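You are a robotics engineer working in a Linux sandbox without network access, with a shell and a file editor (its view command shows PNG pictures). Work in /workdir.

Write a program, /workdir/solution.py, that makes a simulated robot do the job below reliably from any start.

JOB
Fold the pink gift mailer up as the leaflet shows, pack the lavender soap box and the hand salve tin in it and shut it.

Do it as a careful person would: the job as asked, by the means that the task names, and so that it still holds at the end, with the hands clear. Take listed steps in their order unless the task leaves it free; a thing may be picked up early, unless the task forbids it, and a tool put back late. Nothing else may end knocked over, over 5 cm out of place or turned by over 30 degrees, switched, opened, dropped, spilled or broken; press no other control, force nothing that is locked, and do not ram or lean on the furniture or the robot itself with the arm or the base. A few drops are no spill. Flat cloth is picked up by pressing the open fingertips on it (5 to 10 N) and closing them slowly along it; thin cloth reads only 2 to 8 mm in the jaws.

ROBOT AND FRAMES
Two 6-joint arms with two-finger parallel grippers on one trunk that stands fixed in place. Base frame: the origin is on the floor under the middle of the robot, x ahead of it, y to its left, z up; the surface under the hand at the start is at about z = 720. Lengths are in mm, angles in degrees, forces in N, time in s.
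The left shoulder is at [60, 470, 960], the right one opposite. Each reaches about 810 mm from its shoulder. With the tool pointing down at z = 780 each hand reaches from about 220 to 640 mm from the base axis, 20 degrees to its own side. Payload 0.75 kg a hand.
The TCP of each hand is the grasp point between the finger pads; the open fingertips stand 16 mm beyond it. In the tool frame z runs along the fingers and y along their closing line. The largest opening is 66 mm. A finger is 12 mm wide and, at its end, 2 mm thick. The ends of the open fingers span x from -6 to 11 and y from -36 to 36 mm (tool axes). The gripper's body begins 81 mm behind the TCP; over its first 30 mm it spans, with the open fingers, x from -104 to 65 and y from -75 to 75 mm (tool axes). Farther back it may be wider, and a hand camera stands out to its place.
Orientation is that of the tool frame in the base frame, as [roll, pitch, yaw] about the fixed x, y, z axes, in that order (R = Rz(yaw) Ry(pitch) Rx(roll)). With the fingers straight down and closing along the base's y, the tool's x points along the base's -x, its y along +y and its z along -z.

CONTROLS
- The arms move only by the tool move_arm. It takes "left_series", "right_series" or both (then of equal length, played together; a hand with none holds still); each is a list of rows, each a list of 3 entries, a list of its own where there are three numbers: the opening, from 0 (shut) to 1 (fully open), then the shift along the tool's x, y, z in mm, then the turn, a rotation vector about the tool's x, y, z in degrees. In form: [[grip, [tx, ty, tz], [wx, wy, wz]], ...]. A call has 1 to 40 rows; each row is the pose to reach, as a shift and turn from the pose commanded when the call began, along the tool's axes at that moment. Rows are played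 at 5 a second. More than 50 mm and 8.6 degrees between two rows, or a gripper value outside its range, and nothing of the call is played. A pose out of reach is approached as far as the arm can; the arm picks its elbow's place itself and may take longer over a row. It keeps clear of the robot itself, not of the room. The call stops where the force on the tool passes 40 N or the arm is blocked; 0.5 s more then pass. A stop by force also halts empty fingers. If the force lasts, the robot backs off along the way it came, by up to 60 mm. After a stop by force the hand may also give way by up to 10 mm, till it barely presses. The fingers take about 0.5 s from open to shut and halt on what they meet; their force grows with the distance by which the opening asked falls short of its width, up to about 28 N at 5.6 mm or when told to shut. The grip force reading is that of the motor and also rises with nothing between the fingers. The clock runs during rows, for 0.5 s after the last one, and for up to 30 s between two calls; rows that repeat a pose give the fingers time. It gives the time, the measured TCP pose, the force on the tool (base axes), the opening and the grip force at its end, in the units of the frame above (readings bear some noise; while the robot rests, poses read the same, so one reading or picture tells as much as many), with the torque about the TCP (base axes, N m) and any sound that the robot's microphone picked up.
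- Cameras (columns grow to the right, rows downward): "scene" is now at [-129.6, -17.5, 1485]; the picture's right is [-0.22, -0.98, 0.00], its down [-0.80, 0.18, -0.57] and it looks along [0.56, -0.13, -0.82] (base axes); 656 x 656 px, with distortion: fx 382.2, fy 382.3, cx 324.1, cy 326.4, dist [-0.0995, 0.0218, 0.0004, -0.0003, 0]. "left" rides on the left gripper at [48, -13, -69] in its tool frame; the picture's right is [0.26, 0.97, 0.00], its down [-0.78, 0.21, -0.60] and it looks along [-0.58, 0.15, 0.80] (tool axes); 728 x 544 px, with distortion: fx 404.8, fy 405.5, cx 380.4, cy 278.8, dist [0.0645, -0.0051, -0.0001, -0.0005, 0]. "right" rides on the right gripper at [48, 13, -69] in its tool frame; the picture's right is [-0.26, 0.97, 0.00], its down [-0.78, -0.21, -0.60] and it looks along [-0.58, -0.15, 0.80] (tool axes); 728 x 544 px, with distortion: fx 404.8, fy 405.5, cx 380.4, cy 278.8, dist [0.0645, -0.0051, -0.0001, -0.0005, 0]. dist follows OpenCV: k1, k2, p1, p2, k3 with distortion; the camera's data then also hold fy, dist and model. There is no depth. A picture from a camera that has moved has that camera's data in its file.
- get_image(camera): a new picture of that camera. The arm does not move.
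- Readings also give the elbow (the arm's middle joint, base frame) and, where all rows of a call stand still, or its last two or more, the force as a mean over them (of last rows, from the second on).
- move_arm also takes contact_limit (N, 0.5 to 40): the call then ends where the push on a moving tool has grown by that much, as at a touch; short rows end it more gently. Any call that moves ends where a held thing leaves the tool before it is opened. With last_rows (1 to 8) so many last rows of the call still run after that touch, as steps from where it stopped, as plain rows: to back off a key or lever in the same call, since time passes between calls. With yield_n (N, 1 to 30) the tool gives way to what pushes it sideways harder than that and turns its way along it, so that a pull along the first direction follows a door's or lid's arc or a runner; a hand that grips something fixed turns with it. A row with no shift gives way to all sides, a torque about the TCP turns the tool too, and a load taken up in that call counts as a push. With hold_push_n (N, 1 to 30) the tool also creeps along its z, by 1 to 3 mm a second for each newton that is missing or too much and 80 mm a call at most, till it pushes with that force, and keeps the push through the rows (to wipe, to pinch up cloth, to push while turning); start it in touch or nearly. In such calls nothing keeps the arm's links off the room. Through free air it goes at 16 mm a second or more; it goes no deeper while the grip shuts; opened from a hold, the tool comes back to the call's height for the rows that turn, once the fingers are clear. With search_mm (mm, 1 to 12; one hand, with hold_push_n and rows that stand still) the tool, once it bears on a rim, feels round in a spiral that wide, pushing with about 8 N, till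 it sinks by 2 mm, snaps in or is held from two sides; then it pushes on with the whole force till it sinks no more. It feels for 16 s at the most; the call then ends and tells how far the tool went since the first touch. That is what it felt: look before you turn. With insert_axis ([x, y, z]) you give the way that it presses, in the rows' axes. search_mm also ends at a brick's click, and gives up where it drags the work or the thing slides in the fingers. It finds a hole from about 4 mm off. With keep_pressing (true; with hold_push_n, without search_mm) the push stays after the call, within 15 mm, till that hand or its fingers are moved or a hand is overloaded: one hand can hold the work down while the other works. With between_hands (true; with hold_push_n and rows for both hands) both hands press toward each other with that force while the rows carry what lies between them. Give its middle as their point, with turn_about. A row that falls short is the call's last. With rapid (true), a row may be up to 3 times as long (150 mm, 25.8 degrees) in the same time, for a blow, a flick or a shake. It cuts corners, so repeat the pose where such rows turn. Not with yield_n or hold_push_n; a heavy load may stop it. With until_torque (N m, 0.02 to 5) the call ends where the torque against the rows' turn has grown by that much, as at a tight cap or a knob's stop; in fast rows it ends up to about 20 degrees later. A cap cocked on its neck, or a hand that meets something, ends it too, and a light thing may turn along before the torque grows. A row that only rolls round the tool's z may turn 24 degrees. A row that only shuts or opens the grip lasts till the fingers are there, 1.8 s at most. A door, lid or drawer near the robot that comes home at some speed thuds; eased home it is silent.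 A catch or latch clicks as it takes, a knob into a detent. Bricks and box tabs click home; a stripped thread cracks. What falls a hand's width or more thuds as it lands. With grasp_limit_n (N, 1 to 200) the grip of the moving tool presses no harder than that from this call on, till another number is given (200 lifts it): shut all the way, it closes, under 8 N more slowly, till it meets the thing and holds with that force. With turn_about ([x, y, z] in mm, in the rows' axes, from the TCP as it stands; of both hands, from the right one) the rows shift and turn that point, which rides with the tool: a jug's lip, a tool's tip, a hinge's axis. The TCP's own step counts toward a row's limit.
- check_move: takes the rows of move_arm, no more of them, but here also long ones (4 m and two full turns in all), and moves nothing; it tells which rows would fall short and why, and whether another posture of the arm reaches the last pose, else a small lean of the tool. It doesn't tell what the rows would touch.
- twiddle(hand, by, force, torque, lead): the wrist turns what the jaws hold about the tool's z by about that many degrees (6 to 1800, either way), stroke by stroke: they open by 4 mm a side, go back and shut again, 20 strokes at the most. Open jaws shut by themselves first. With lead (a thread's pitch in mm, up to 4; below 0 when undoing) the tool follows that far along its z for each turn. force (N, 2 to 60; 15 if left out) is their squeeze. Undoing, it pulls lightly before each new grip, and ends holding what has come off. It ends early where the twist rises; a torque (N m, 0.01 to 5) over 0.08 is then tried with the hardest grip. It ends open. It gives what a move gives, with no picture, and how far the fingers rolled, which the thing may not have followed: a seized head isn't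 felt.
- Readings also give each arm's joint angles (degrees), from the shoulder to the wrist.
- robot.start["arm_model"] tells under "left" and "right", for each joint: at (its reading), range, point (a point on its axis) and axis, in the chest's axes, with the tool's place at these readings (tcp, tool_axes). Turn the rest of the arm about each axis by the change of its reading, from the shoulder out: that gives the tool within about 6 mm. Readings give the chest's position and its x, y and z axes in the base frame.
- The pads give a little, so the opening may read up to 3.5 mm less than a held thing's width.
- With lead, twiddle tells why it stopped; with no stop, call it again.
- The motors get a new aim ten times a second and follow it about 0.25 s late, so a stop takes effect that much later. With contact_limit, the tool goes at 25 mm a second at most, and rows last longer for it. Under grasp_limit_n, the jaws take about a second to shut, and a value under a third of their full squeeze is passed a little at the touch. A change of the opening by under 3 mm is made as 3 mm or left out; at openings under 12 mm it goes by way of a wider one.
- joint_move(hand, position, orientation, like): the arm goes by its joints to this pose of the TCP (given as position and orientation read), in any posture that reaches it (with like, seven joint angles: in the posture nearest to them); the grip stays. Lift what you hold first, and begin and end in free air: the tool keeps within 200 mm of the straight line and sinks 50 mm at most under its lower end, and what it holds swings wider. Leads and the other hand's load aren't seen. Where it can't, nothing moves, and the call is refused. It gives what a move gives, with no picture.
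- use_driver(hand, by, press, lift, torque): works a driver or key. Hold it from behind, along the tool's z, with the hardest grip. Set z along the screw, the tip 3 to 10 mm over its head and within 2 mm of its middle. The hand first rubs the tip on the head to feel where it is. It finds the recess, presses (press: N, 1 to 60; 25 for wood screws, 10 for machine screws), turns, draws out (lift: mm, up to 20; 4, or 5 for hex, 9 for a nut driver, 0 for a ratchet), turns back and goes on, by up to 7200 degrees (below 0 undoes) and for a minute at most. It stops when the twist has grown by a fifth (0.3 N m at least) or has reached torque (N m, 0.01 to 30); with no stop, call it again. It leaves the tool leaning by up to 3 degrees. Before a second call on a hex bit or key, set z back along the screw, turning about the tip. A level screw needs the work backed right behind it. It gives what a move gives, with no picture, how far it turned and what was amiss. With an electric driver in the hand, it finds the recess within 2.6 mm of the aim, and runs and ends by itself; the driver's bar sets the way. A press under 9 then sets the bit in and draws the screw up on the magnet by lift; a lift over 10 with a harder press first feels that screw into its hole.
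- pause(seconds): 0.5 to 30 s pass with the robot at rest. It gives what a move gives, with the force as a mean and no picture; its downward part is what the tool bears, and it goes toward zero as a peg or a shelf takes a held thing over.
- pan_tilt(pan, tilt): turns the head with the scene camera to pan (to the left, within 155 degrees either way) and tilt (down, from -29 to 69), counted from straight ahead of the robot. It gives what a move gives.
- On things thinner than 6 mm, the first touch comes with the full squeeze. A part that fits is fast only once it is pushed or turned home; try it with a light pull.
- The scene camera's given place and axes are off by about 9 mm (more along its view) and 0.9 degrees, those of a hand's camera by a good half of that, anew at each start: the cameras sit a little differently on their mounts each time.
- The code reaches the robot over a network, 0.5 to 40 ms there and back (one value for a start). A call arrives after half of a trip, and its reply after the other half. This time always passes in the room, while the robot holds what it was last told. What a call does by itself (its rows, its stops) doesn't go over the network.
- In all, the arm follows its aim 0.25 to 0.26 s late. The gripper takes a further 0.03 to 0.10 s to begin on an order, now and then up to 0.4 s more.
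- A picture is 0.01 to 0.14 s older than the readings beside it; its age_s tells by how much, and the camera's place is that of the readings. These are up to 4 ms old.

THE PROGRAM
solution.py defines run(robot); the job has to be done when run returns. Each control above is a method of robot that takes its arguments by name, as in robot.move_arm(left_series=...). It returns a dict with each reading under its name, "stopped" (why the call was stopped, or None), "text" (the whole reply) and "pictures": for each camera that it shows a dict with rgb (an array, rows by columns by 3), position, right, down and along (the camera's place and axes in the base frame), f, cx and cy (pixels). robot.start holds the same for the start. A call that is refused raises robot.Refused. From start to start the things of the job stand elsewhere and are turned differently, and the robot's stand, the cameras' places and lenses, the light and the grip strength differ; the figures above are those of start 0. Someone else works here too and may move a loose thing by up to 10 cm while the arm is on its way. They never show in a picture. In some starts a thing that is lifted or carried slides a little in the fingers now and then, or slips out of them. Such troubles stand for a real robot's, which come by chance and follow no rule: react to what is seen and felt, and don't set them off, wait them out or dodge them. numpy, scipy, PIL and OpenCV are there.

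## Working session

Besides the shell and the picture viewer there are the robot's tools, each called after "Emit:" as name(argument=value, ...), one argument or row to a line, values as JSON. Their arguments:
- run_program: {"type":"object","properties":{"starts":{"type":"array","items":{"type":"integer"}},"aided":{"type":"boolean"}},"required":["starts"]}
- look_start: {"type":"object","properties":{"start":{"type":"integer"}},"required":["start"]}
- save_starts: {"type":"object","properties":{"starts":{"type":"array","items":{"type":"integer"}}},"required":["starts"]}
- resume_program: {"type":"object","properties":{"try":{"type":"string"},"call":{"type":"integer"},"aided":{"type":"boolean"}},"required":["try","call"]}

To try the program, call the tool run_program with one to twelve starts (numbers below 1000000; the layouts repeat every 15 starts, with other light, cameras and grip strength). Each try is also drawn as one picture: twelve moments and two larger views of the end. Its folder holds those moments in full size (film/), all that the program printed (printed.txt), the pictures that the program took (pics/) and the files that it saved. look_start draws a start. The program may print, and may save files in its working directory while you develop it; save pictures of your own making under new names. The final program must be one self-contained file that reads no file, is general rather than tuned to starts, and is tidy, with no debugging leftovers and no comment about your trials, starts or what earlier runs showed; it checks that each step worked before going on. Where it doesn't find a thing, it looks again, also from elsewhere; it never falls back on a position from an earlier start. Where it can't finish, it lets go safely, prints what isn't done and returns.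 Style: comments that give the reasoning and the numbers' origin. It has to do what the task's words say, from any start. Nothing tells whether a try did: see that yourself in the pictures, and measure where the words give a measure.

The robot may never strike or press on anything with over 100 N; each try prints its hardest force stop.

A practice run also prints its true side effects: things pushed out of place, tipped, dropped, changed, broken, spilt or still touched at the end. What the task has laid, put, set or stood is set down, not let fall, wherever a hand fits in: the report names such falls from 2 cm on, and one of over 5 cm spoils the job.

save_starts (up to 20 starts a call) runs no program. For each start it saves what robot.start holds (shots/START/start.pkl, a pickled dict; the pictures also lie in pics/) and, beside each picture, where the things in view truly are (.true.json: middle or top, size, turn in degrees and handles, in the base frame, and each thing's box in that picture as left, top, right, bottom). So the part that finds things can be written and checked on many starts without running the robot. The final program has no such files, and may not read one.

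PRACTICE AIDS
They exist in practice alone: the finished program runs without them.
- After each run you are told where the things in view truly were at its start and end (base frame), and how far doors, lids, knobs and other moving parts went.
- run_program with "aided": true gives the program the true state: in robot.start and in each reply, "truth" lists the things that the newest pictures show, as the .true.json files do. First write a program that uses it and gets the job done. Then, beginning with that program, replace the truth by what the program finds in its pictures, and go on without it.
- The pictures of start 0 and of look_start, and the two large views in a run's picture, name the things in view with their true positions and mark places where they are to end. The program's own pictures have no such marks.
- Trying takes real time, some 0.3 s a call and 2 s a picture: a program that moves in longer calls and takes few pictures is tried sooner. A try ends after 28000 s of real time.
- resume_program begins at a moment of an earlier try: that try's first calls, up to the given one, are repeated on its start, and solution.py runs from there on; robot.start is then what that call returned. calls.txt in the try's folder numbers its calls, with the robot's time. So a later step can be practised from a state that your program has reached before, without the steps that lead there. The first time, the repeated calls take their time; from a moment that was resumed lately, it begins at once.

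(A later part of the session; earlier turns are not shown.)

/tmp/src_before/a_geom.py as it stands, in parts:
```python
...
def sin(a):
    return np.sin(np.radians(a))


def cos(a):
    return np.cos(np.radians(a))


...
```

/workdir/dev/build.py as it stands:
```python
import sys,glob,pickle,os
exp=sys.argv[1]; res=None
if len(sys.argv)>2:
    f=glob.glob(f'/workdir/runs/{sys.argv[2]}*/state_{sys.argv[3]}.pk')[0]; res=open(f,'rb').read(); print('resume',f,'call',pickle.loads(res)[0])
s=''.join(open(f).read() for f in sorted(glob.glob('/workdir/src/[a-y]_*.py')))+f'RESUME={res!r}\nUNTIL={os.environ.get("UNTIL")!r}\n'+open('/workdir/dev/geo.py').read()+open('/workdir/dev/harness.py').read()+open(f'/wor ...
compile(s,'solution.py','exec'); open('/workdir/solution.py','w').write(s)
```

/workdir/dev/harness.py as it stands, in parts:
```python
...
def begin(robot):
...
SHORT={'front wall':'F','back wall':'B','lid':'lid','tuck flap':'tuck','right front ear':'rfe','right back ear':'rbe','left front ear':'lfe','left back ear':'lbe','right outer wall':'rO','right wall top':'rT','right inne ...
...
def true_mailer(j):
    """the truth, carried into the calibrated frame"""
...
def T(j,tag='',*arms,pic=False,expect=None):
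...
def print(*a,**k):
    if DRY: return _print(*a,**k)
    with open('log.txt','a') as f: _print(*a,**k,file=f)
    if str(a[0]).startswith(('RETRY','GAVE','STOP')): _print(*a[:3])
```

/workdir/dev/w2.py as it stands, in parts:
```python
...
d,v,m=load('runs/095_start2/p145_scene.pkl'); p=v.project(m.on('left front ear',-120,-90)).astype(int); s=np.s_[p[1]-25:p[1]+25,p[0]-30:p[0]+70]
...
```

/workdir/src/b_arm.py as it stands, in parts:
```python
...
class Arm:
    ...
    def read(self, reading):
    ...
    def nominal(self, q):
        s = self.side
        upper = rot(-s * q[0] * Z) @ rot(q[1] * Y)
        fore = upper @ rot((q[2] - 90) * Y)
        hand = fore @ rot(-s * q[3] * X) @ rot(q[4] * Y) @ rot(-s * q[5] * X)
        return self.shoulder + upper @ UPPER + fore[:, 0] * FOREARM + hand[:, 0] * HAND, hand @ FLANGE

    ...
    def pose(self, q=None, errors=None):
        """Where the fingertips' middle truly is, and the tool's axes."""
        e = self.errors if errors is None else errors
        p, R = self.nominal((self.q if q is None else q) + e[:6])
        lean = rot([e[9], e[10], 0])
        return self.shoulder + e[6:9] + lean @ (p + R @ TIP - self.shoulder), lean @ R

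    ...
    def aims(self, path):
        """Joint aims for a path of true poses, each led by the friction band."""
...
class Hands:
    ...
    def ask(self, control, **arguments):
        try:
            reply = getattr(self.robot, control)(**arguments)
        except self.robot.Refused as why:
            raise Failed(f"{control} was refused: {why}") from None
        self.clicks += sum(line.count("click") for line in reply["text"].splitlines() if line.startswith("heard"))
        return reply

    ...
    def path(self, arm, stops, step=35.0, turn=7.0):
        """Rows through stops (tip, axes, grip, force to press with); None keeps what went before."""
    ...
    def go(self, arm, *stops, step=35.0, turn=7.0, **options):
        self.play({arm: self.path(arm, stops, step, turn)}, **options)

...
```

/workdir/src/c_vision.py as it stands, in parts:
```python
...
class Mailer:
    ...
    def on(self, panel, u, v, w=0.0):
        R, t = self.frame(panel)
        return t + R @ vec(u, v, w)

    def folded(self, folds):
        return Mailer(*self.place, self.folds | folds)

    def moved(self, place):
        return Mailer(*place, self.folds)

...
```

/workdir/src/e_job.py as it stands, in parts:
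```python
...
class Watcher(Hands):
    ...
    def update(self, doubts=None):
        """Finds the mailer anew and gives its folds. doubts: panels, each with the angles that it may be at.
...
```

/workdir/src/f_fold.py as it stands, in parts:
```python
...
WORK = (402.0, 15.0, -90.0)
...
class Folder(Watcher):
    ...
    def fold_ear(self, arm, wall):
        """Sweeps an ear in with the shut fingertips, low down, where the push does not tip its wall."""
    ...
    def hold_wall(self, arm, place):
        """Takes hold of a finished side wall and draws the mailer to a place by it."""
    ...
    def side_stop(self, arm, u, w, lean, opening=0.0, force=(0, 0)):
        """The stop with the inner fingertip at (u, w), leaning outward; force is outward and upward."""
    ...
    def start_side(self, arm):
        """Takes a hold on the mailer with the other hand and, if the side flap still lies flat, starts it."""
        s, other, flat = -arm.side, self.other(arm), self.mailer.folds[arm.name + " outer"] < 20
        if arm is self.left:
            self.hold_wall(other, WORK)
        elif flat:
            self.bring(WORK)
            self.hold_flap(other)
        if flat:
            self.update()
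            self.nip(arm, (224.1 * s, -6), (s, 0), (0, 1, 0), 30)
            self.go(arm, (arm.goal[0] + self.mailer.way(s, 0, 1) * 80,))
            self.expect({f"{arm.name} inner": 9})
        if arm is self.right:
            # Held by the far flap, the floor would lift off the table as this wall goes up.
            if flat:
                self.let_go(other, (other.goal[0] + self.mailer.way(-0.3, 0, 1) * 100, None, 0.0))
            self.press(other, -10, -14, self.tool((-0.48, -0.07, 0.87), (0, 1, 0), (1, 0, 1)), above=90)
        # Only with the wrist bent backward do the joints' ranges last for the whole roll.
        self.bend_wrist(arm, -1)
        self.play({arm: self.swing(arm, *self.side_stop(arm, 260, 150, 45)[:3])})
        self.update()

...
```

```bash
cd /workdir; awk '$2>470 && $2<615' runs/114_start302/calls.txt | tr '\n' ';'; echo; ls runs/114_start302/pics | grep png | tr '\n' ' '; sed -n '/MARK right/,/MARK left/p' runs/115_start302/log.txt | cut -c1-230
```

```text
210 471.7 s move_arm;211 476.6 s move_arm;212 477.9 s joint_move;213 480.0 s move_arm;214 482.9 s move_arm;215 482.9 s get_image;216 483.2 s get_image;217 486.2 s move_arm;218 487.9 s move_arm;219 487.9 s get_image;220 489.1 s move_arm;221 489.1 s get_image;222 497.8 s move_arm;223 499.1 s move_arm;224 500.9 s move_arm;225 501.6 s move_arm;226 503.1 s move_arm;227 503.8 s move_arm;228 505.5 s move_arm;229 506.8 s move_arm;230 513.8 s move_arm;231 516.8 s move_arm;232 520.3 s pause;233 523.5 s move_arm;234 524.7 s move_arm;235 529.6 s move_arm;236 530.9 s joint_move;237 535.8 s move_arm;238 535.8 s get_image;239 537.6 s move_arm;240 540.5 s move_arm;241 544.6 s move_arm;242 547.1 s move_arm;243 547.9 s move_arm;244 550.0 s move_arm;245 552.3 s move_arm;246 552.3 s get_image;247 553.8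 s move_arm;248 559.4 s move_arm;249 561.7 s move_arm;250 563.4 s move_arm;251 564.5 s move_arm;252 566.3 s move_arm;253 567.7 s move_arm;254 569.2 s move_arm;255 570.3 s move_arm;256 572.3 s move_arm;257 573.7 s move_arm;258 575.2 s move_arm;259 576.4 s move_arm;260 578.6 s move_arm;261 579.9 s move_arm;262 581.4 s move_arm;263 582.5 s move_arm;264 584.6 s move_arm;265 585.9 s move_arm;266 587.4 s move_arm;267 588.5 s move_arm;268 590.5 s move_arm;269 593.0 s move_arm;270 596.4 s move_arm;271 598.5 s move_arm;272 601.2 s move_arm;273 605.9 s move_arm;274 607.2 s joint_move;275 609.4 s move_arm;276 609.4 s get_image;277 609.9 s get_image;278 610.9 s move_arm;279 610.9 s get_image;280 613.9 s move_arm;
000_left.png 000_right.png 000_scene.png 006_scene.png 010_left.png 013_left.png 017_left.png 021_left.png 024_left.png 028_left.png 033_right.png 036_right.png 040_right.png 044_right.png 047_right.png 051_right.png 053_scene.png 054_scene.png 060_scene.png 065_scene.png 083_scene.png 090_scene.png 094_scene.png 119_scene.png 120_scene.png 126_scene.png 130_scene.png 155_scene.png 156_scene.png 160_scene.png 164_scene.png 170_scene.png 171_scene.png 175_scene.png 179_scene.png 185_scene.png 186_scene.png 190_scene.png 212_scene.png 227_scene.png 246_scene.png 247_scene.png 250_scene.png 252_scene.png 270_scene.png 278_scene.png 309_scene.png 310_scene.png 312_scene.png 315_scene.png 320_scene.png 326_scene.png 357_scene.png 358_scene.png 360_scene.png 363_scene.png 368_scene.png 375_scene.png 406_scene.png 411_scene.png 413_scene.png 416_scene.png 421_scene.png 427_scene.png 458_scene.png 459_scene.png MARK right call 213 t 484.7
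   see [403.1   7.  -86.7] 0.84 {'back': 90, 'left outer': 3, 'left top': -2, 'left inner': -2} err [-1.4 -1.2  0.4]
   see [402.8   6.2 -86.9] 0.79 {'back': 89} err [-1.6 -0.8  0. ]
   see [402.4  14.2 -90.5] 0.78 {'back': 90} err [-1.2 -0.3 -0.1]
   nip heel -0.1 slant 0.1
[228] nipped: | off [-0.6 2.1] -0.3 | l miss [-2 1 0] F [-0 2 14] w 65 f+/left outer:0 f+/left top:-0 f-/left inner:-2
[229] tilted: lbe=78 rO=90 lT=8 lI=26 | off [-0.6 2.1] -0.3 | l miss [-1 1 0] F [-8 -3 16] w 63 f+/left back ear:-5 f+/left front ear:-6 f+/left outer:0 f+/left top:0 f-/left inner:-2 cube/left wing:-1
   see [402.7  14.2 -90.5] 0.83 {'back': 90} err [-1.9 -0.5  0.2]
[238] under: lbe=79 lI=20 | off [0.6 2.5] -0.0 | l miss [2 1 2] F [-2 2 -3] w 0 f-/left inner:-2
[240] bent: B=88 lfe=89 lbe=89 lO=88 lT=81 lI=23 | off [0.7 2.9] -0.3 | l miss [ 0 -5 -5] F [-1 3 7] w 31 f-/left inner:0
[241] astride: lT=79 lI=20 | off [0.7 2.9] -0.3 | l miss [ 0 -5 -5] F [-1 -1 1] w 31 f+/left outer:1 f-/left inner:0
   see [406.3  12.  -90.7] 0.79 {'back': 88} err [ 0.8 -0.9  0.1]
[245] ridge: rI=97 lT=99 lI=24 | off [-0.9 -0.8] -0.1 | l miss [ 0 -7 -8] F [-5 -3 22] w 33 f+/left outer:0 f-/left top:-0 f-/left inner:-0
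[246] curl 22: lO=90 lI=61 | off [1.8 3.3] -0.5 | l miss [ 1 -1 -0] F [-2 -0 3] w 26 f+/left outer:-0 f-/left inner:1
MARK curlleft call 246 t 562.5
[248] squeezed: lT=76 lI=105 | off [-0.2 2.3] -0.5 tilt 1 z 727.0 | l miss [ 0 -1 -1] F [ 2 2 -3] w 8 f+/left outer:-1 f+/left top:-0 f-/left inner:-0
   MSG 250 heard: click, click
[250] slid 2 ff 6.1: lT=80 lI=100 | off [-1. 1.3] 0.1 | l miss [-1 -3 -3] F [ 0 -1 8] w 9 f+/left outer:-0 f-/left inner:-0
[253] seated: F=89 lT=86 lI=93 | off [-1. 1.3] 0.1 | l miss [ 0 -2 -1] F [ 0 2 14] w 0 f+/left outer:0 f-/left outer:0 f+/left top:-1 f-/left top:-0 f+/left inner:-1 f-/left inner:-0
   see [408.8  12.4 -90.6] 0.88 {'back': 89, 'left outer': 88, 'left top': 91, 'left inner': 90} err [ 0.9 -1.1 -0.2]
[258] DONE the left wall: B=89 | off [-1.1 -1. ] 0.2
MARK left call 258 t 588.4
```

```bash
cd /workdir && python3 -c "
import cv2,numpy as np
def c(f): return cv2.resize(cv2.imread(f)[190:370,190:390],None,fx=2.4,fy=2.4,interpolation=cv2.INTER_CUBIC)
a=[c(f'runs/114_start302/pics/{n}_scene.png') for n in (252,270,278)]
import glob
b=[c(f) for f in sorted(glob.glob('runs/115_start302/p2*_scene.png')) if 218<int(f[-13:-10])<246]
print(len(b))
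cv2.imwrite('/tmp/w.png',np.vstack([np.hstack(a),np.hstack(b[-3:])]))"
```

```text
3
```

View /tmp/w.png

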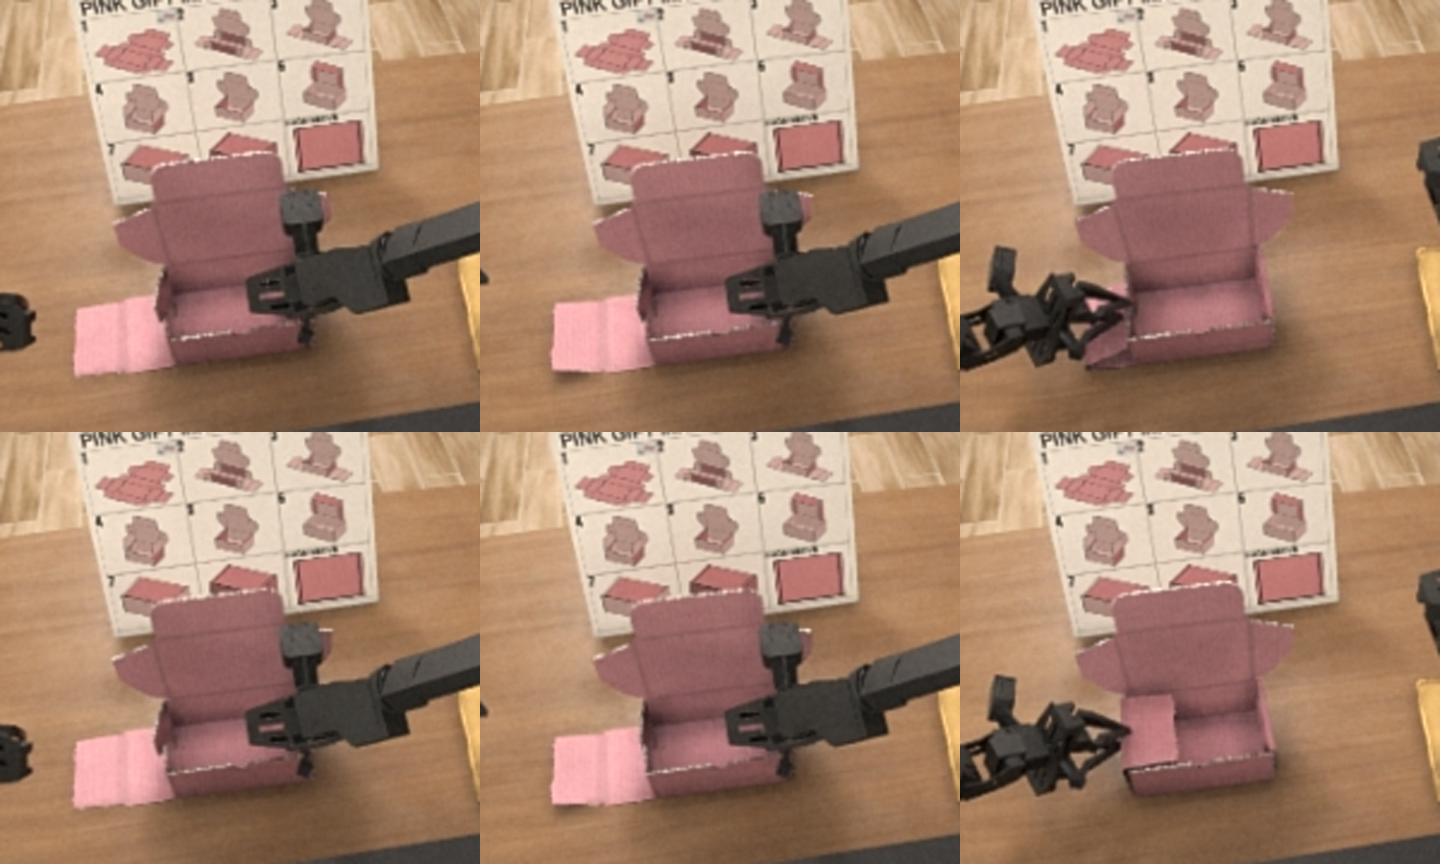

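```bash
cd /workdir && cat > dev/e58.py <<'E'
def run(robot):
    self=j=begin(robot); arm=j.left; j.robot.n=240
    for a in j.arms: a.read(robot.start); a.goal=a.pose()
    j.mailer=j.mailer.moved((402.5,14.2,-90.5)).folded({'left inner':20}); j.update()
    def at(*stop): return self.side_stop(arm, *stop)
    def S(tag):
        j.ask('get_image',camera='scene'); j.ask('get_image',camera='left')
        m=true_mailer(j); loc=lambda p:(m.R.T@(p-m.at(0,0)))
        T(j,tag,arm); print('     ',{SHORT[k]:v['now'] for k,v in j.robot.truth.items() if k in('left wall top','left outer wall','left inner wall')},'tip',loc(arm.pose()[0]),'edge',loc(m.on('left inner',-224.1,0,1.35)))
    a0=at(218, 10, 40, 0, (-2.5, 0.4)); a1=at(215, 23, 45, 0, (-2, 0.4)); arm.goal=a0[:2]; arm.grip=0.0
    arm.aimed=arm.aims([a1])[0][0]; arm.command=arm.nominal(arm.aimed); arm.goal=a1[:2]; arm.push=a1[3]
    S('under')
    way = (20, 118, 0), (32, 113, 0), (45, 104, 0), (60, 93, 0), (75, 84, 10), (88, 81, 25)
    for a,r,o in way:
        self.go(arm,at(93.2 + r * cos(a), r * sin(a), 50, o, (-1, 0.4)),step=10); S(str(a))
E
python3 dev/build.py e58 115_start302 right
```

```text
resume /workdir/runs/115_start302/state_right.pk call 213
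```

Emit:
resume_program(
  try="runs/114_start302",
  call=240,
  aided=true,
)

```text
start 302: the program ran to its end; ended at 548 s after 21 calls; force stops 0; side effects: gift mailer right side is still touched; gift mailer right inner is still touched; gift mailer left inner is still touched; picture: runs/116_start302/film.png
truly, at the start (base frame, mm): pink gift mailer middle [350.0, -28.0, 721.0], turned -55.0 degrees; lavender soap box middle [315.0, -350.0, 733.0], turned -93.0 degrees; pink gift mailer inside top [354.0, -26.0, 723.0], turned -55.0 degrees; hand salve tin middle [407.0, -362.0, 732.0], turned -97.0 degrees; pink gift mailer back wall middle [425.0, 24.0, 721.0], turned to -0.0 degrees (shut 90.0, open 0.0); pink gift mailer left outer wall middle [279.0, 74.0, 721.0], turned to -0.0 degrees (shut 90.0, open 0.0); pink gift mailer left back ear middle [357.0, 118.0, 721.0], turned to 0.0 degrees (shut 90.0, open 0.0); pink gift mailer left wall top middle [259.0, 103.0, 721.0], turned to 0.0 degrees (shut 90.0, open 0.0); pink gift mailer front wall middle [276.0, -80.0, 721.0], turned to 0.0 degrees (shut 90.0, open 0.0); pink gift mailer left front ear middle [211.0, 16.0, 721.0], turned to -0.0 degrees (shut 90.0, open 0.0); pink gift mailer lid middle [498.0, 74.0, 721.0], turned to -0.0 degrees (shut 90.0, open 0.0); pink gift mailer left inner wall middle [239.0, 131.0, 721.0], turned to 0.0 degrees (shut 90.0, open 0.0); pink gift mailer left lid wing middle [438.0, 161.0, 721.0], turned to 0.0 degrees (shut 90.0, open 0.0); pink gift mailer right back ear middle [490.0, -73.0, 721.0], turned to 0.0 degrees (shut 90.0, open 0.0); pink gift mailer right outer wall middle [422.0, -131.0, 721.0], turned to -0.0 degrees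 (shut 90.0, open 0.0); pink gift mailer right front ear middle [344.0, -175.0, 721.0], turned to -0.0 degrees (shut 90.0, open 0.0)
truly, at the end (base frame, mm): pink gift mailer middle [407.0, 16.0, 721.0], turned -91.0 degrees; lavender soap box middle [315.0, -350.0, 733.0], turned -93.0 degrees; pink gift mailer inside top [411.0, 16.0, 723.0], turned -91.0 degrees; hand salve tin middle [407.0, -362.0, 732.0], turned -97.0 degrees; pink gift mailer right inner wall middle [406.0, -71.0, 754.0], turned to 98.2 degrees (shut 90.0, open 0.0); pink gift mailer right outer wall middle [405.0, -77.0, 753.0], turned to 89.9 degrees (shut 90.0, open 0.0); pink gift mailer right wall top middle [405.0, -74.0, 785.0], turned to 82.2 degrees (shut 90.0, open 0.0); pink gift mailer right front ear middle [372.0, -74.0, 752.0], turned to 89.6 degrees (shut 90.0, open 0.0); pink gift mailer left inner wall middle [409.0, 149.0, 765.0], turned to 95.1 degrees (shut 90.0, open 0.0); pink gift mailer left back ear middle [443.0, 112.0, 753.0], turned to 76.0 degrees (shut 90.0, open 0.0); pink gift mailer left front ear middle [375.0, 108.0, 752.0], turned to 85.9 degrees (shut 90.0, open 0.0); pink gift mailer left wall top middle [409.0, 172.0, 744.0], turned to 30.0 degrees (shut 90.0, open 0.0); pink gift mailer left outer wall middle [408.0, 139.0, 731.0], turned to 18.2 degrees (shut 90.0, open 0.0); pink gift mailer left lid wing middle [473.0, 120.0, 842.0], turned to 0.0 degrees (shut 90.0, open 0.0); pink gift mailer front wall middle [347.0, 17.0, 753.0], turned to 88.9 degrees (shut 90.0, open 0.0); pink gift mailer right lid wing middle [470.0, -90.0, 842.0], turned to -1.4 degrees (shut 90.0, open 0.0)
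truly, parts that move: pink gift mailer back wall turns from 90 (shut) to 0 (open) degrees: -0 at the start, -0 to 141.8 on the way, 87.2 at the end; pink gift mailer left outer wall turns from 90 (shut) to 0 (open) degrees: -0 at the start, -5.6 to 22.7 on the way, 18.2 at the end; pink gift mailer left back ear turns from 90 (shut) to 0 (open) degrees: 0 at the start, -12 to 158.4 on the way, 76 at the end; pink gift mailer left wall top turns from 90 (shut) to 0 (open) degrees: 0 at the start, -0.4 to 30.5 on the way, 30 at the end; pink gift mailer front wall turns from 90 (shut) to 0 (open) degrees: 0 at the start, 0 to 148.9 on the way, 88.9 at the end; pink gift mailer left front ear turns from 90 (shut) to 0 (open) degrees: -0 at the start, -29.6 to 169 on the way, 85.9 at the end; pink gift mailer lid turns from 90 (shut) to 0 (open) degrees: -0 at the start, -8.5 to 0.3 on the way, 0.3 at the end; pink gift mailer left inner wall turns from 90 (shut) to 0 (open) degrees: 0 at the start, 0 to 95.1 on the way, 95.1 at the end
```

```bash
cd /workdir && cut -c1-260 runs/116_start302/log.txt; ls runs/116_start302/*left.png
```

```text
   see [405.8  13.1 -91. ] 0.84 {'back': 89} err [ 0.3 -0.9 -0.2]
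[243] under: F=89 B=89 rfe=90 rbe=90 lfe=86 lbe=75 rO=90 rT=82 rI=98 lO=3 lT=7 lI=23 rW=-1 | off [-0.8 -0.3] 0.2 | l miss [ 3 -5 3] F [-1 2 -2] w 0 f-/left inner:-1
      {'lI': 23.4, 'lT': 7.0, 'lO': 2.7} tip [-211.1   -3.5   25.9] edge [-214.    -0.    38.8]
[246] 20: lO=8 lT=9 lI=26 | off [-0.9 -0.3] 0.2 | l miss [-0 -4 1] F [-1 2 -2] w 0 f-/left inner:-1
      {'lI': 26.1, 'lT': 9.0, 'lO': 7.9} tip [-203.2   -3.4   41.5] edge [-206.8   -0.    53.6]
[249] 32: lO=15 lT=12 lI=30 | off [-1.1 -0.3] 0.1 | l miss [-2 -4 1] F [-3 0 -3] w 0 f-/left inner:-2
      {'lI': 30.1, 'lT': 12.2, 'lO': 14.9} tip [-189.5   -3.2   60.8] edge [-193.3    0.    71.9]
[252] 45: B=88 lO=20 lT=19 lI=40 | off [-1.1 0.4] -0.1 | l miss [-3 -2 2] F [-3 -1 -1] w 0 f+/left inner:0 f-/left inner:-1
      {'lI': 39.6, 'lT': 18.9, 'lO': 20.4} tip [-169.    -2.1   75.9] edge [-169.3    0.    87.5]
[255] 60: lbe=76 lO=22 lT=30 lI=56 | off [-1.1 0.4] -0.1 | l miss [-1 -3 3] F [-1 2 -2] w 0 f-/left inner:0
      {'lI': 56.3, 'lT': 30.4, 'lO': 22.5} tip [-140.7    0.7   84.3] edge [-135.5   -0.    88.5]
[258] 75: tuck=-1 lI=77 | off [-1.1 0.6] 0.0 | l miss [ 0 -4 2] F [-2 -0 2] w 10 f+/left inner:1
      {'lI': 77.3, 'lT': 30.5, 'lO': 22.7} tip [-118.6    3.7   80.7] edge [-115.9   -0.    77.5]
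[261] 88: lO=18 lI=95 | off [-1.1 0.6] 0.0 | l miss [ 0 -4 2] F [-3 -1 2] w 25 f+/left inner:1
      {'lI': 95.1, 'lT': 30.0, 'lO': 18.2} tip [-105.2    5.2   75.5] edge [-108.8   -0.    62.6]
runs/116_start302/p243_left.png
runs/116_start302/p246_left.png
runs/116_start302/p249_left.png
runs/116_start302/p252_left.png
runs/116_start302/p255_left.png
runs/116_start302/p258_left.png
runs/116_start302/p261_left.png
```

```bash
cd /workdir && for f in runs/11[05]_start*/log.txt runs/09[5-9]*/log.txt; do [ -f $f ] || continue; echo "== $f"; sed -n '/MARK front/,/MARK curlleft/p' $f | grep -E "ear:|ears:|tilted|under:" | grep -v "^ " | sed -E 's/\| off.*//; s/^\[[0-9]+\] //; s/ (r|l)[OTIW]=-?[0-9]+//g; s/ (lid|tuck)=-?[0-9]+//g' | tr '\n' ';'; echo; done 2>/dev/null | cut -c1-420 | head -50; grep -E "ear:" runs/115_start302/log.txt | cut -c1-250
```

```text
== runs/110_start100/log.txt
right back ear: B=75 rbe=157 ;right front ear: F=82 rfe=163 rbe=79 ;DONE the right ears: rfe=83 ;left back ear: lbe=159 ;left front ear: lfe=164 lbe=80 ;DONE the left ears: lfe=84 ;tilted: B=74 rfe=85 ;under: rfe=83 ;ear held: F=92 rfe=90 rbe=96 ;ear held: B=89 rbe=90 lbe=72 ;tilted: lbe=79 ;under: ;
== runs/110_start101/log.txt
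right back ear: B=73 rbe=157 ;right front ear: F=81 rfe=161 rbe=80 ;DONE the right ears: rfe=82 ;left back ear: lbe=161 ;left front ear: lfe=169 lbe=81 ;DONE the left ears: lfe=86 ;tilted: B=72 rfe=83 ;under: rfe=82 ;ear held: F=92 rfe=90 rbe=97 lfe=90 ;ear held: B=88 rbe=90 lfe=86 lbe=72 ;eased: ;squeezed: B=87 lbe=68 ;tilted: lbe=80 ;under: ;
== runs/110_start102/log.txt
right back ear: B=75 rbe=155 ;right front ear: F=82 rfe=162 rbe=78 ;DONE the right ears: rfe=83 ;left back ear: lbe=159 ;left front ear: lfe=166 lbe=81 ;DONE the left ears: lfe=85 ;tilted: rfe=85 rbe=80 ;under: rfe=83 rbe=78 ;ear held: F=92 rfe=90 rbe=96 lfe=89 ;ear held: B=90 rbe=90 lfe=84 lbe=73 ;eased: lfe=82 lbe=71 ;tilted: lbe=78 ;under: B=89 lfe=84 lbe=79 ;
== runs/110_start104/log.txt
right back ear: B=75 rbe=157 ;right front ear: F=81 rfe=161 rbe=79 ;DONE the right ears: rfe=82 ;left back ear: lbe=160 ;left front ear: lfe=164 lbe=81 ;DONE the left ears: lfe=84 ;tilted: F=83 B=74 ;under: F=84 ;ear held: F=92 rbe=95 lfe=90 ;ear held: F=90 B=89 rbe=90 lfe=84 lbe=73 ;curl 22: ;squeezed: lfe=85 ;slid 2 ff 6.5: lfe=84 lbe=72 ;tilted: lbe=79 ;under: lbe=80 ;
== runs/115_start302/log.txt
right back ear: B=75 rbe=156 ;right front ear: F=81 rfe=159 rbe=79 ;DONE the right ears: rfe=81 ;left back ear: lbe=159 ;left front ear: lfe=168 lbe=81 ;DONE the left ears: lfe=85 ;tilted: F=82 ;under: F=83 B=74 ;ear held: F=92 rfe=90 rbe=95 lfe=90 ;ear held: F=91 B=91 rbe=90 lfe=85 lbe=71 ;eased: lfe=85 ;tilted: lbe=78 ;under: lbe=79 ;
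== runs/115_start304/log.txt
right back ear: B=75 rbe=155 ;right front ear: F=82 rfe=165 rbe=78 ;DONE the right ears: rfe=84 ;left back ear: lbe=158 ;left front ear: F=84 lfe=169 lbe=81 ;DONE the left ears: lfe=86 ;tilted: ;under: ;ear held: F=92 rfe=90 rbe=96 lfe=90 ;ear held: B=91 rbe=90 lfe=87 lbe=72 ;eased: ;squeezed: lbe=69 ;tilted: lbe=78 ;under: ;
== runs/095_start1/log.txt
right back ear: B=74 rbe=157 ;right front ear: F=82 rfe=162 rbe=79 ;DONE the right ears: rfe=82 ;left back ear: lbe=161 ;left front ear: lfe=162 lbe=81 ;DONE the left ears: lfe=82 ;tilted: rfe=85 ;under: rfe=82 ;ear held: F=92 rfe=90 rbe=96 lfe=91 ;ear held: B=87 rbe=90 lfe=82 lbe=72 ;tilted: ;tilted: lbe=79 ;under: B=88 ;
== runs/095_start2/log.txt
right back ear: B=75 rbe=156 ;right front ear: F=82 rfe=162 rbe=79 ;DONE the right ears: rfe=82 ;left back ear: lbe=159 ;DONE the left ears: lbe=80 ;tilted: rfe=85 ;under: rfe=82 ;
== runs/095_start4/log.txt
right back ear: B=75 rbe=156 ;right front ear: F=82 rfe=163 rbe=79 ;DONE the right ears: B=76 rfe=83 ;left back ear: B=75 lbe=159 ;left front ear: lfe=161 lbe=80 ;DONE the left ears: B=76 lfe=82 ;tilted: ;under: B=75 ;ear held: F=92 rbe=97 lfe=90 ;ear held: B=90 rbe=90 lfe=82 lbe=71 ;ridge: F=91 ;curl 22: lfe=82 ;squeezed: lfe=84 ;slid: lfe=82 ;tilted: lfe=82 lbe=78 ;under: ;
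== runs/095_start5/log.txt
right back ear: B=75 rbe=156 ;right front ear: F=82 rfe=160 rbe=79 ;DONE the right ears: rfe=81 ;left back ear: lbe=160 ;left front ear: F=83 lfe=162 lbe=82 ;DONE the left ears: lfe=83 ;tilted: rfe=82 ;under: rfe=81 ;ear held: F=92 rbe=95 lfe=90 ;ear held: F=91 B=88 rbe=90 lfe=83 lbe=72 ;tilted: lbe=78 ;under: lbe=79 ;
== runs/095_start6/log.txt
right back ear: B=74 rbe=157 ;right front ear: F=83 rfe=163 rbe=79 ;DONE the right ears: rfe=83 ;left back ear: lbe=159 ;left front ear: F=82 lfe=162 lbe=80 ;DONE the left ears: lfe=83 ;tilted: ;under: ;ear held: F=92 rbe=97 lfe=90 ;ear held: B=90 rbe=90 lfe=83 lbe=73 ;ridge: ;curl 22: F=91 lfe=84 ;squeezed: ;slid: ;tilted: lbe=78 ;under: lbe=80 ;
== runs/095_start7/log.txt
right back ear: B=74 rbe=157 ;right front ear: F=82 rfe=161 rbe=79 ;DONE the right ears: rfe=82 ;left back ear: lbe=161 ;left front ear: lfe=160 lbe=81 ;DONE the left ears: lfe=81 ;tilted: ;under: ;ear held: F=92 rbe=96 ;ear held: F=91 B=88 rbe=90 lbe=72 ;tilted: lbe=78 ;under: lbe=80 ;
== runs/096_start6/log.txt

== runs/097_start6/log.txt

== runs/098_start2/log.txt
right back ear: B=75 rbe=156 ;right front ear: F=81 rfe=162 rbe=79 ;DONE the right ears: rfe=83 ;left back ear: lbe=158 ;left front ear: lfe=166 lbe=80 ;DONE the left ears: lfe=85 ;tilted: rfe=84 rbe=80 ;under: rfe=83 rbe=79 ;ear held: F=92 rfe=90 rbe=97 ;ear held: B=87 rbe=90 lbe=72 ;tilted: lbe=77 ;under: lbe=79 ;
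== runs/098_start23/log.txt
right back ear: B=74 rbe=156 ;right front ear: F=81 rfe=159 rbe=79 ;DONE the right ears: rfe=81 ;left back ear: lbe=159 ;left front ear: lfe=162 lbe=80 ;DONE the left ears: B=76 lfe=83 ;tilted: ;under: F=83 B=73 ;ear held: F=92 B=74 rfe=90 rbe=99 lfe=90 ;ear held: B=87 rbe=90 lfe=82 lbe=71 ;tilted: lbe=78 ;under: ;
== runs/098_start24/log.txt
right back ear: B=74 rbe=158 ;right front ear: F=82 rfe=164 rbe=80 ;DONE the right ears: rfe=84 ;left back ear: lbe=159 ;left front ear: lfe=167 lbe=80 ;DONE the left ears: lfe=85 ;tilted: ;under: ;ear held: F=92 rfe=90 rbe=98 lfe=90 ;ear held: B=86 rbe=90 lfe=83 lbe=72 ;tilted: lbe=79 ;under: B=88 ;
== runs/098_start25/log.txt
right back ear: B=76 rbe=154 ;right front ear: F=80 rfe=159 rbe=77 ;DONE the right ears: rfe=81 ;left back ear: lbe=160 ;left front ear: lfe=163 lbe=80 ;DONE the left ears: lfe=83 ;tilted: F=83 B=72 rfe=82 ;under: rfe=81 ;ear held: F=92 rfe=90 lfe=90 ;ear held: B=85 rbe=90 lfe=82 lbe=72 ;tilted: lbe=79 ;under: ;
== runs/098_start26/log.txt
right back ear: B=74 rbe=158 ;right front ear: F=82 rfe=159 rbe=80 ;DONE the right ears: rfe=81 ;left back ear: lbe=160 ;left front ear: lfe=164 lbe=81 ;DONE the left ears: lfe=84 ;tilted: rfe=83 ;under: rfe=81 ;ear held: F=92 lfe=90 ;ear held: F=91 B=91 rfe=90 rbe=90 lfe=84 lbe=72 ;tilted: lbe=77 ;under: lbe=79 ;
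== runs/098_start27/log.txt
right back ear: B=76 rbe=155 ;right front ear: F=78 rfe=154 rbe=79 ;DONE the right ears: rfe=78 rbe=73 ;left back ear: lbe=158 ;left front ear: lfe=159 lbe=80 ;DONE the left ears: lfe=81 ;tilted: F=80 B=74 rbe=72 ;under: rbe=74 ;ear held: F=89 rfe=90 rbe=98 lfe=91 ;ear held: B=87 rbe=90 lfe=81 lbe=73 ;tilted: lfe=81 lbe=79 ;under: lbe=80 ;
== runs/098_start28/log.txt
right back ear: B=76 rbe=156 ;right front ear: F=81 rfe=160 rbe=79 ;DONE the right ears: F=80 rfe=82 ;left back ear: lbe=158 ;left front ear: F=81 lfe=164 lbe=80 ;DONE the left ears: lfe=83 ;tilted: B=75 rfe=84 ;under: rfe=82 ;ear held: F=92 rfe=90 rbe=94 ;ear held: F=90 B=88 rbe=90 lbe=72 ;tilted: lbe=78 ;under: lbe=79 ;
== runs/098_start29/log.txt
right back ear: B=75 rbe=156 ;right front ear: F=82 rfe=161 rbe=78 ;DONE the right ears: rfe=82 ;left back ear: lbe=161 ;left front ear: lfe=165 lbe=81 ;DONE the left ears: lfe=84 ;tilted: rbe=80 ;under: F=83 rbe=78 ;ear held: F=92 rbe=97 lfe=90 ;ear held: B=90 rbe=90 lfe=84 lbe=71 ;ridge: ;curl 22: F=91 B=91 lfe=87 lbe=72 ;squeezed: lbe=70 ;slid: lfe=85 ;ear held: F=92 lfe=92 ;ear held: F=90 B=92 rbe=89 lfe=84 lbe=7
== runs/099_start29/log.txt

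[62] nipped: rbe=1 | off [-0.4 0.1] -0.1 | r miss [ 0 -1 -0] F [-0 0 11] w 65 f+/back:-1 f-/right back ear:-2 f-/table:0
[63] tilted: rbe=38 | off [-0.4 0.1] -0.1 | r miss [-1 -1 -1] F [ 8 -3 16] w 62 f+/back:-0 f-/right back ear:-3
[81] under: rbe=26 | off [ 0.1 -0.1] -0.2 | r miss [-6 -3 2] F [ 2 -0 -3] w 33 f-/right back ear:-1
[83] pinched: B=8 lid=-10 rbe=48 | off [-0.2 1.7] 1.3 | r miss [-0 3 -2] F [-7 7 -2] w 4 f+/right back ear:-1 f-/right back ear:-1 | l miss [ 1 0 -0] F [ 1 1 15] w 0 f+/floor:0 f-/floor:0
[88] rolled: F=1 B=141 lid=-0 rbe=-46 lfe=1 lbe=-7 | off [ 8.3 -8. ] 5.3 | r miss [6 9 1] F [ 2 2 -1] w 2 f+/right back ear:-1 f-/right back ear:-0
[89] pressed: B=142 lbe=-12 | off [ 8.3 -8.5] 5.3 | r miss [ 6 8 -0] F [ 6 -2 17] w 2 f+/right back ear:-0 f-/right back ear:-1
[135] right back ear: B=75 rbe=156 | off [-0.1 -0.3] -0.0 | r miss [1 1 0] F [ 2 -3 2] w 0 f+/right back ear:1 f-/right back ear:1
[139] right front ear: F=81 rfe=159 rbe=79 | off [-0.3 -0. ] 0.1 | r miss [-2 -4 1] F [-0 2 -1] w 0 f-/right front ear:0
[150] left back ear: lbe=159 | off [-0.6 -0.5] -0.1 | l miss [-1 0 -1] F [-3 -3 2] w 0 f-/left back ear:-0
[154] left front ear: lfe=168 lbe=81 | off [-0.6 -0.6] -0.0 | l miss [ 0 -5 0] F [-2 -0 0] w 0 f+/left front ear:0
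[172] tilted: F=82 rT=10 rI=24 | off [-0.4 -0.4] -0.0 | r miss [ 0 -1 -0] F [ 9 -3 18] w 63 f-/right back ear:-6 f-/right front ear:-7 f-/right outer:-0 f-/right top:-0 f+/right inner:-2
[192] ear held: F=92 rfe=90 rbe=95 lfe=90 rT=53 rI=19 | off [-2. 0.1] 0.2 | l miss [-1 -2 -0] F [-4 -4 8] w 3 f+/left front ear:0 f-/left front ear:0
[196] ear held: F=91 B=91 rbe=90 lfe=85 lbe=71 rT=51 rW=-2 | off [-1.4 0.8] -0.1 | l miss [-5 1 -2] F [0 3 5] w 2 f+/left back ear:-0 f-/left back ear:-0
[200] eased: lfe=85 | off [-1.2 -0. ] 0.2 | l miss [-1 0 -1] F [1 1 1] w 3 f+/left back ear:-0 f-/left back ear:0 f-/left front ear:1
[229] tilted: lbe=78 rO=90 lT=8 lI=26 | off [-0.6 2.1] -0.3 | l miss [-1 1 0] F [-8 -3 16] w 63 f+/left back ear:-5 f+/left front ear:-6 f+/left outer:0 f+/left top:0 f-/left inner:-2 cube/left wing:-1
```

```bash
cd /workdir && python3 - <<'E'
import sys; sys.path.insert(0,'dev'); from ed import sub
sub('f_fold.py','''        if arm is self.left:
            self.hold_wall(other, WORK)
        elif flat:''','''        if arm is self.left:
            self.hold_wall(other, WORK)
            if flat:
                # Held swung out, the back ear has lost some of its fold. Under 78 degrees it jams the rising wall.
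                self.update()
                self.fold_ear(arm, "back")
        elif flat:''')
E
python3 dev/build.py e40 115_start302 right; timeout 500 python3 dev/dry.py 2>&1 | sed -n '1,8p' | cut -c1-250
cat > solution.py <<'E'
def run(robot):
    print(robot.start['text'])
E
```

```text
resume /workdir/runs/115_start302/state_right.pk call 213
[218] left back ear: | l q [ 41 42 106 127 19 54] f+/left back ear:1 f-/left back ear:0 f+/left front ear:-9 cube/left wing:-1
  DRY swing left ['d405/left wing:4', 'd405/left wing:7', 'd405/left wing:8'] ['roll_side:1406', 'start_side:1299', 'nip:1035']
   nip heel 0.0 slant -0.0
[228] nipped: | l q [ 38 36 103 2 39 -144] f+/left inner:-1 f-/left inner:-1
[229] tilted: | l q [ 49 49 79 -20 76 -123] cube/left wing:0
[237] under: | l q [ 14 36 118 -103 -45 126] f-/left inner:0
[239] bent: | l q [ 37 39 125 -30 -51 86] f+/left back ear:-2
[240] astride: | l q [ 37 38 125 -30 -50 86] f+/left back ear:-2 f+/left outer:-0 f-/left inner:-2
```

Emit:
resume_program(
  try="runs/114_start304",
  call=65,
)

```text
start 304: the program ran to its end; ended at 119 s after 0 calls; force stops 0; side effects: gift mailer back is still touched; gift mailer left roll is still touched; picture: runs/117_start304/film.png
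truly, at the start (base frame, mm): pink gift mailer middle [343.0, -14.0, 721.0], turned -122.0 degrees; lavender soap box middle [310.0, -356.0, 733.0], turned -87.0 degrees; pink gift mailer inside top [346.0, -16.0, 723.0], turned -122.0 degrees; hand salve tin middle [403.0, -357.0, 732.0], turned -91.0 degrees; pink gift mailer front wall middle [266.0, 34.0, 721.0], turned to 0.0 degrees (shut 90.0, open 0.0); bamboo gift tray middle [355.0, -356.0, 725.0], turned -91.0 degrees; pink gift mailer right outer wall middle [276.0, -120.0, 721.0], turned to -0.0 degrees (shut 90.0, open 0.0); pink gift mailer left front ear middle [329.0, 131.0, 721.0], turned to -0.0 degrees (shut 90.0, open 0.0); pink gift mailer back wall middle [419.0, -63.0, 721.0], turned to -0.0 degrees (shut 90.0, open 0.0); pink gift mailer left outer wall middle [409.0, 92.0, 721.0], turned to -0.0 degrees (shut 90.0, open 0.0); pink gift mailer right wall top middle [258.0, -150.0, 721.0], turned to 0.0 degrees (shut 90.0, open 0.0); pink gift mailer right back ear middle [356.0, -160.0, 721.0], turned to 0.0 degrees (shut 90.0, open 0.0); pink gift mailer left wall top middle [428.0, 121.0, 721.0], turned to 0.0 degrees (shut 90.0, open 0.0); pink gift mailer right inner wall middle [239.0, -179.0, 721.0], turned to 0.0 degrees (shut 90.0, open 0.0); pink gift mailer left back ear middle [480.0, 37.0, 721.0], turned to 0.0 degrees (shut 90.0, open 0.0); pink gift mailer right lid wing middle [439.0, -199.0, 721.0], turned to 0.0 degrees (shut 90.0, open 0.0)
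truly, at the end (base frame, mm): pink gift mailer middle [306.0, 13.0, 722.0], turned -92.0 degrees; lavender soap box middle [310.0, -356.0, 733.0], turned -87.0 degrees; pink gift mailer inside top [310.0, 13.0, 723.0], turned -92.0 degrees; hand salve tin middle [403.0, -357.0, 732.0], turned -91.0 degrees; pink gift mailer left wall top middle [311.0, 173.0, 721.0], turned to 0.1 degrees (shut 90.0, open 0.0); pink gift mailer right back ear middle [391.0, -105.0, 729.0], turned to 17.2 degrees (shut 90.0, open 0.0); pink gift mailer left inner wall middle [312.0, 207.0, 722.0], turned to 0.0 degrees (shut 90.0, open 0.0); pink gift mailer left outer wall middle [310.0, 138.0, 721.0], turned to -0.0 degrees (shut 90.0, open 0.0); pink gift mailer right outer wall middle [302.0, -112.0, 722.0], turned to 0.0 degrees (shut 90.0, open 0.0); pink gift mailer right lid wing middle [483.0, -98.0, 722.0], turned to 0.0 degrees (shut 90.0, open 0.0); pink gift mailer left front ear middle [220.0, 132.0, 722.0], turned to 0.0 degrees (shut 90.0, open 0.0); pink gift mailer left back ear middle [399.0, 126.0, 722.0], turned to 0.0 degrees (shut 90.0, open 0.0); pink gift mailer right wall top middle [301.0, -147.0, 722.0], turned to 0.1 degrees (shut 90.0, open 0.0); pink gift mailer back wall middle [396.0, 10.0, 721.0], turned to -0.0 degrees (shut 90.0, open 0.0); pink gift mailer right inner wall middle [300.0, -181.0, 722.0], turned to -0.0 degrees (shut 90.0, open 0.0); pink gift mailer lid middle [485.0, 7.0, 722.0], turned to 0.0 degrees (shut 90.0, open 0.0)
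truly, parts that move: pink gift mailer front wall turns from 90 (shut) to 0 (open) degrees: 0 at the start, 0 to 0 on the way, 0 at the end; pink gift mailer right outer wall turns from 90 (shut) to 0 (open) degrees: -0 at the start, -0 to -0 on the way, 0 at the end; pink gift mailer left front ear turns from 90 (shut) to 0 (open) degrees: -0 at the start, -0 to -0 on the way, 0 at the end; pink gift mailer back wall turns from 90 (shut) to 0 (open) degrees: -0 at the start, -0 to -0 on the way, -0 at the end; pink gift mailer left outer wall turns from 90 (shut) to 0 (open) degrees: -0 at the start, -0 to -0 on the way, -0 at the end; pink gift mailer right wall top turns from 90 (shut) to 0 (open) degrees: 0 at the start, 0 to 0.1 on the way, 0.1 at the end; pink gift mailer right back ear turns from 90 (shut) to 0 (open) degrees: 0 at the start, 0 to 37.9 on the way, 17.2 at the end; pink gift mailer left wall top turns from 90 (shut) to 0 (open) degrees: 0 at the start, 0 to 0.1 on the way, 0.1 at the end
time: 118.8
left_position: [314.5, 185.5, 736.8]
left_orientation: [176.4, 40.4, 86.9]
left_wrist_force: [-4.5, 2.0, 21.8]
left_wrist_torque: [-0.11, -0.08, 0.19]
left_gripper_width: 65.7
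left_finger_force: 0.0
left_joint angles: [31.9, 33.3, 0.0, 131.5, 106.2, 33.9, -161.5]
left_elbow: [241.9, 357.0, 1178.2]
right_position: [393.1, -101.6, 754.8]
right_orientation: [-148.5, 4.6, 179.0]
right_wrist_force: [-0.2, -1.6, 3.9]
right_wrist_torque: [-0.03, 0.12, 0.03]
right_gripper_width: 64.6
right_finger_force: 0.0
right_joint angles: [55.8, 63.5, 0.0, 49.3, -20.0, 92.3, 61.8]
right_elbow: [225.9, -226.0, 1041.1]
right hand out of reach, approached as far as the arm can: row 1 (row 1: the arm can't take that pose from this posture; short by 0.0 mm and 3.0 degrees)
right joints allow a turn about the tool's z of: [110.0, -230.0]
chest position: [-0.5, 0.0, 959.8]
chest axes: [[1.0, 0.0, 0.0004], [0.0, 1.0, 0.0002], [-0.0004, -0.0002, 1.0]]
head pan, tilt: [-9.9, 56.9]
```

```bash
cd /workdir && ls && wc -l src/*.py && grep -n "def " src/f_fold.py
```

```text
dev
pics
runs
shots
solution.py
src
start0
   59 src/a_geom.py
  320 src/b_arm.py
  386 src/c_vision.py
   57 src/d_calib.py
   97 src/e_job.py
  511 src/f_fold.py
  282 src/g_pack.py
   45 src/h_run.py
 1757 total
14:def spring(angle, length):
19:def sink(R, grip):
27:    def other(self, arm):
30:    def tool(self, toward_wrist, closing, camera):
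36:    def lies_at(self, place, shift, turn):
40:    def press(self, arm, u, v, R, grip=0.0, force=17.0, above=60, w=CARD):
52:    def hold_flap(self, arm):
57:    def leave_flap(self, arm):
60:    def drag(self, place):
81:    def bring(self, place):
89:    def nail(self, out, lean, camera, opening=OPENING, aside=(0, 0)):
95:    def nip(self, arm, edge, out, camera, tilt, aside=(0, 0)):
104:        def at(lean, off=0.0, up=0.0):
108:        def touch(finger, *stop):
141:    def ear_grasp(self, wall, under=0.0, back=0.0, ear=None):
151:    def start_back_ear(self):
161:    def take_low_ear(self):
184:    def take_raised_ear(self):
197:    def raise_back(self):
222:    def front_push(self, angle, edge_push=0.0):
237:    def raise_front(self):
270:    def fold_ear(self, arm, wall):
275:        def at(angle, r, force=1.0):
297:    def fold_ears(self, arm):
315:    def hold_wall(self, arm, place):
330:    def hold_left_ear(self, wall):
344:    def unhand(self, arm, *stops):
347:    def side_stop(self, arm, u, w, lean, opening=0.0, force=(0, 0)):
359:    def curl(self, arm, angle, r, lean):
366:    def start_side(self, arm):
393:    def raise_side(self, arm):
395:        def at(*stop):
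425:    def curl_side(self, arm):
436:    def ease_back_wall(self, angle):
441:    def lock_side(self, arm):
470:    def seat_side(self, arm, force):
481:    def roll_side(self, arm):
```

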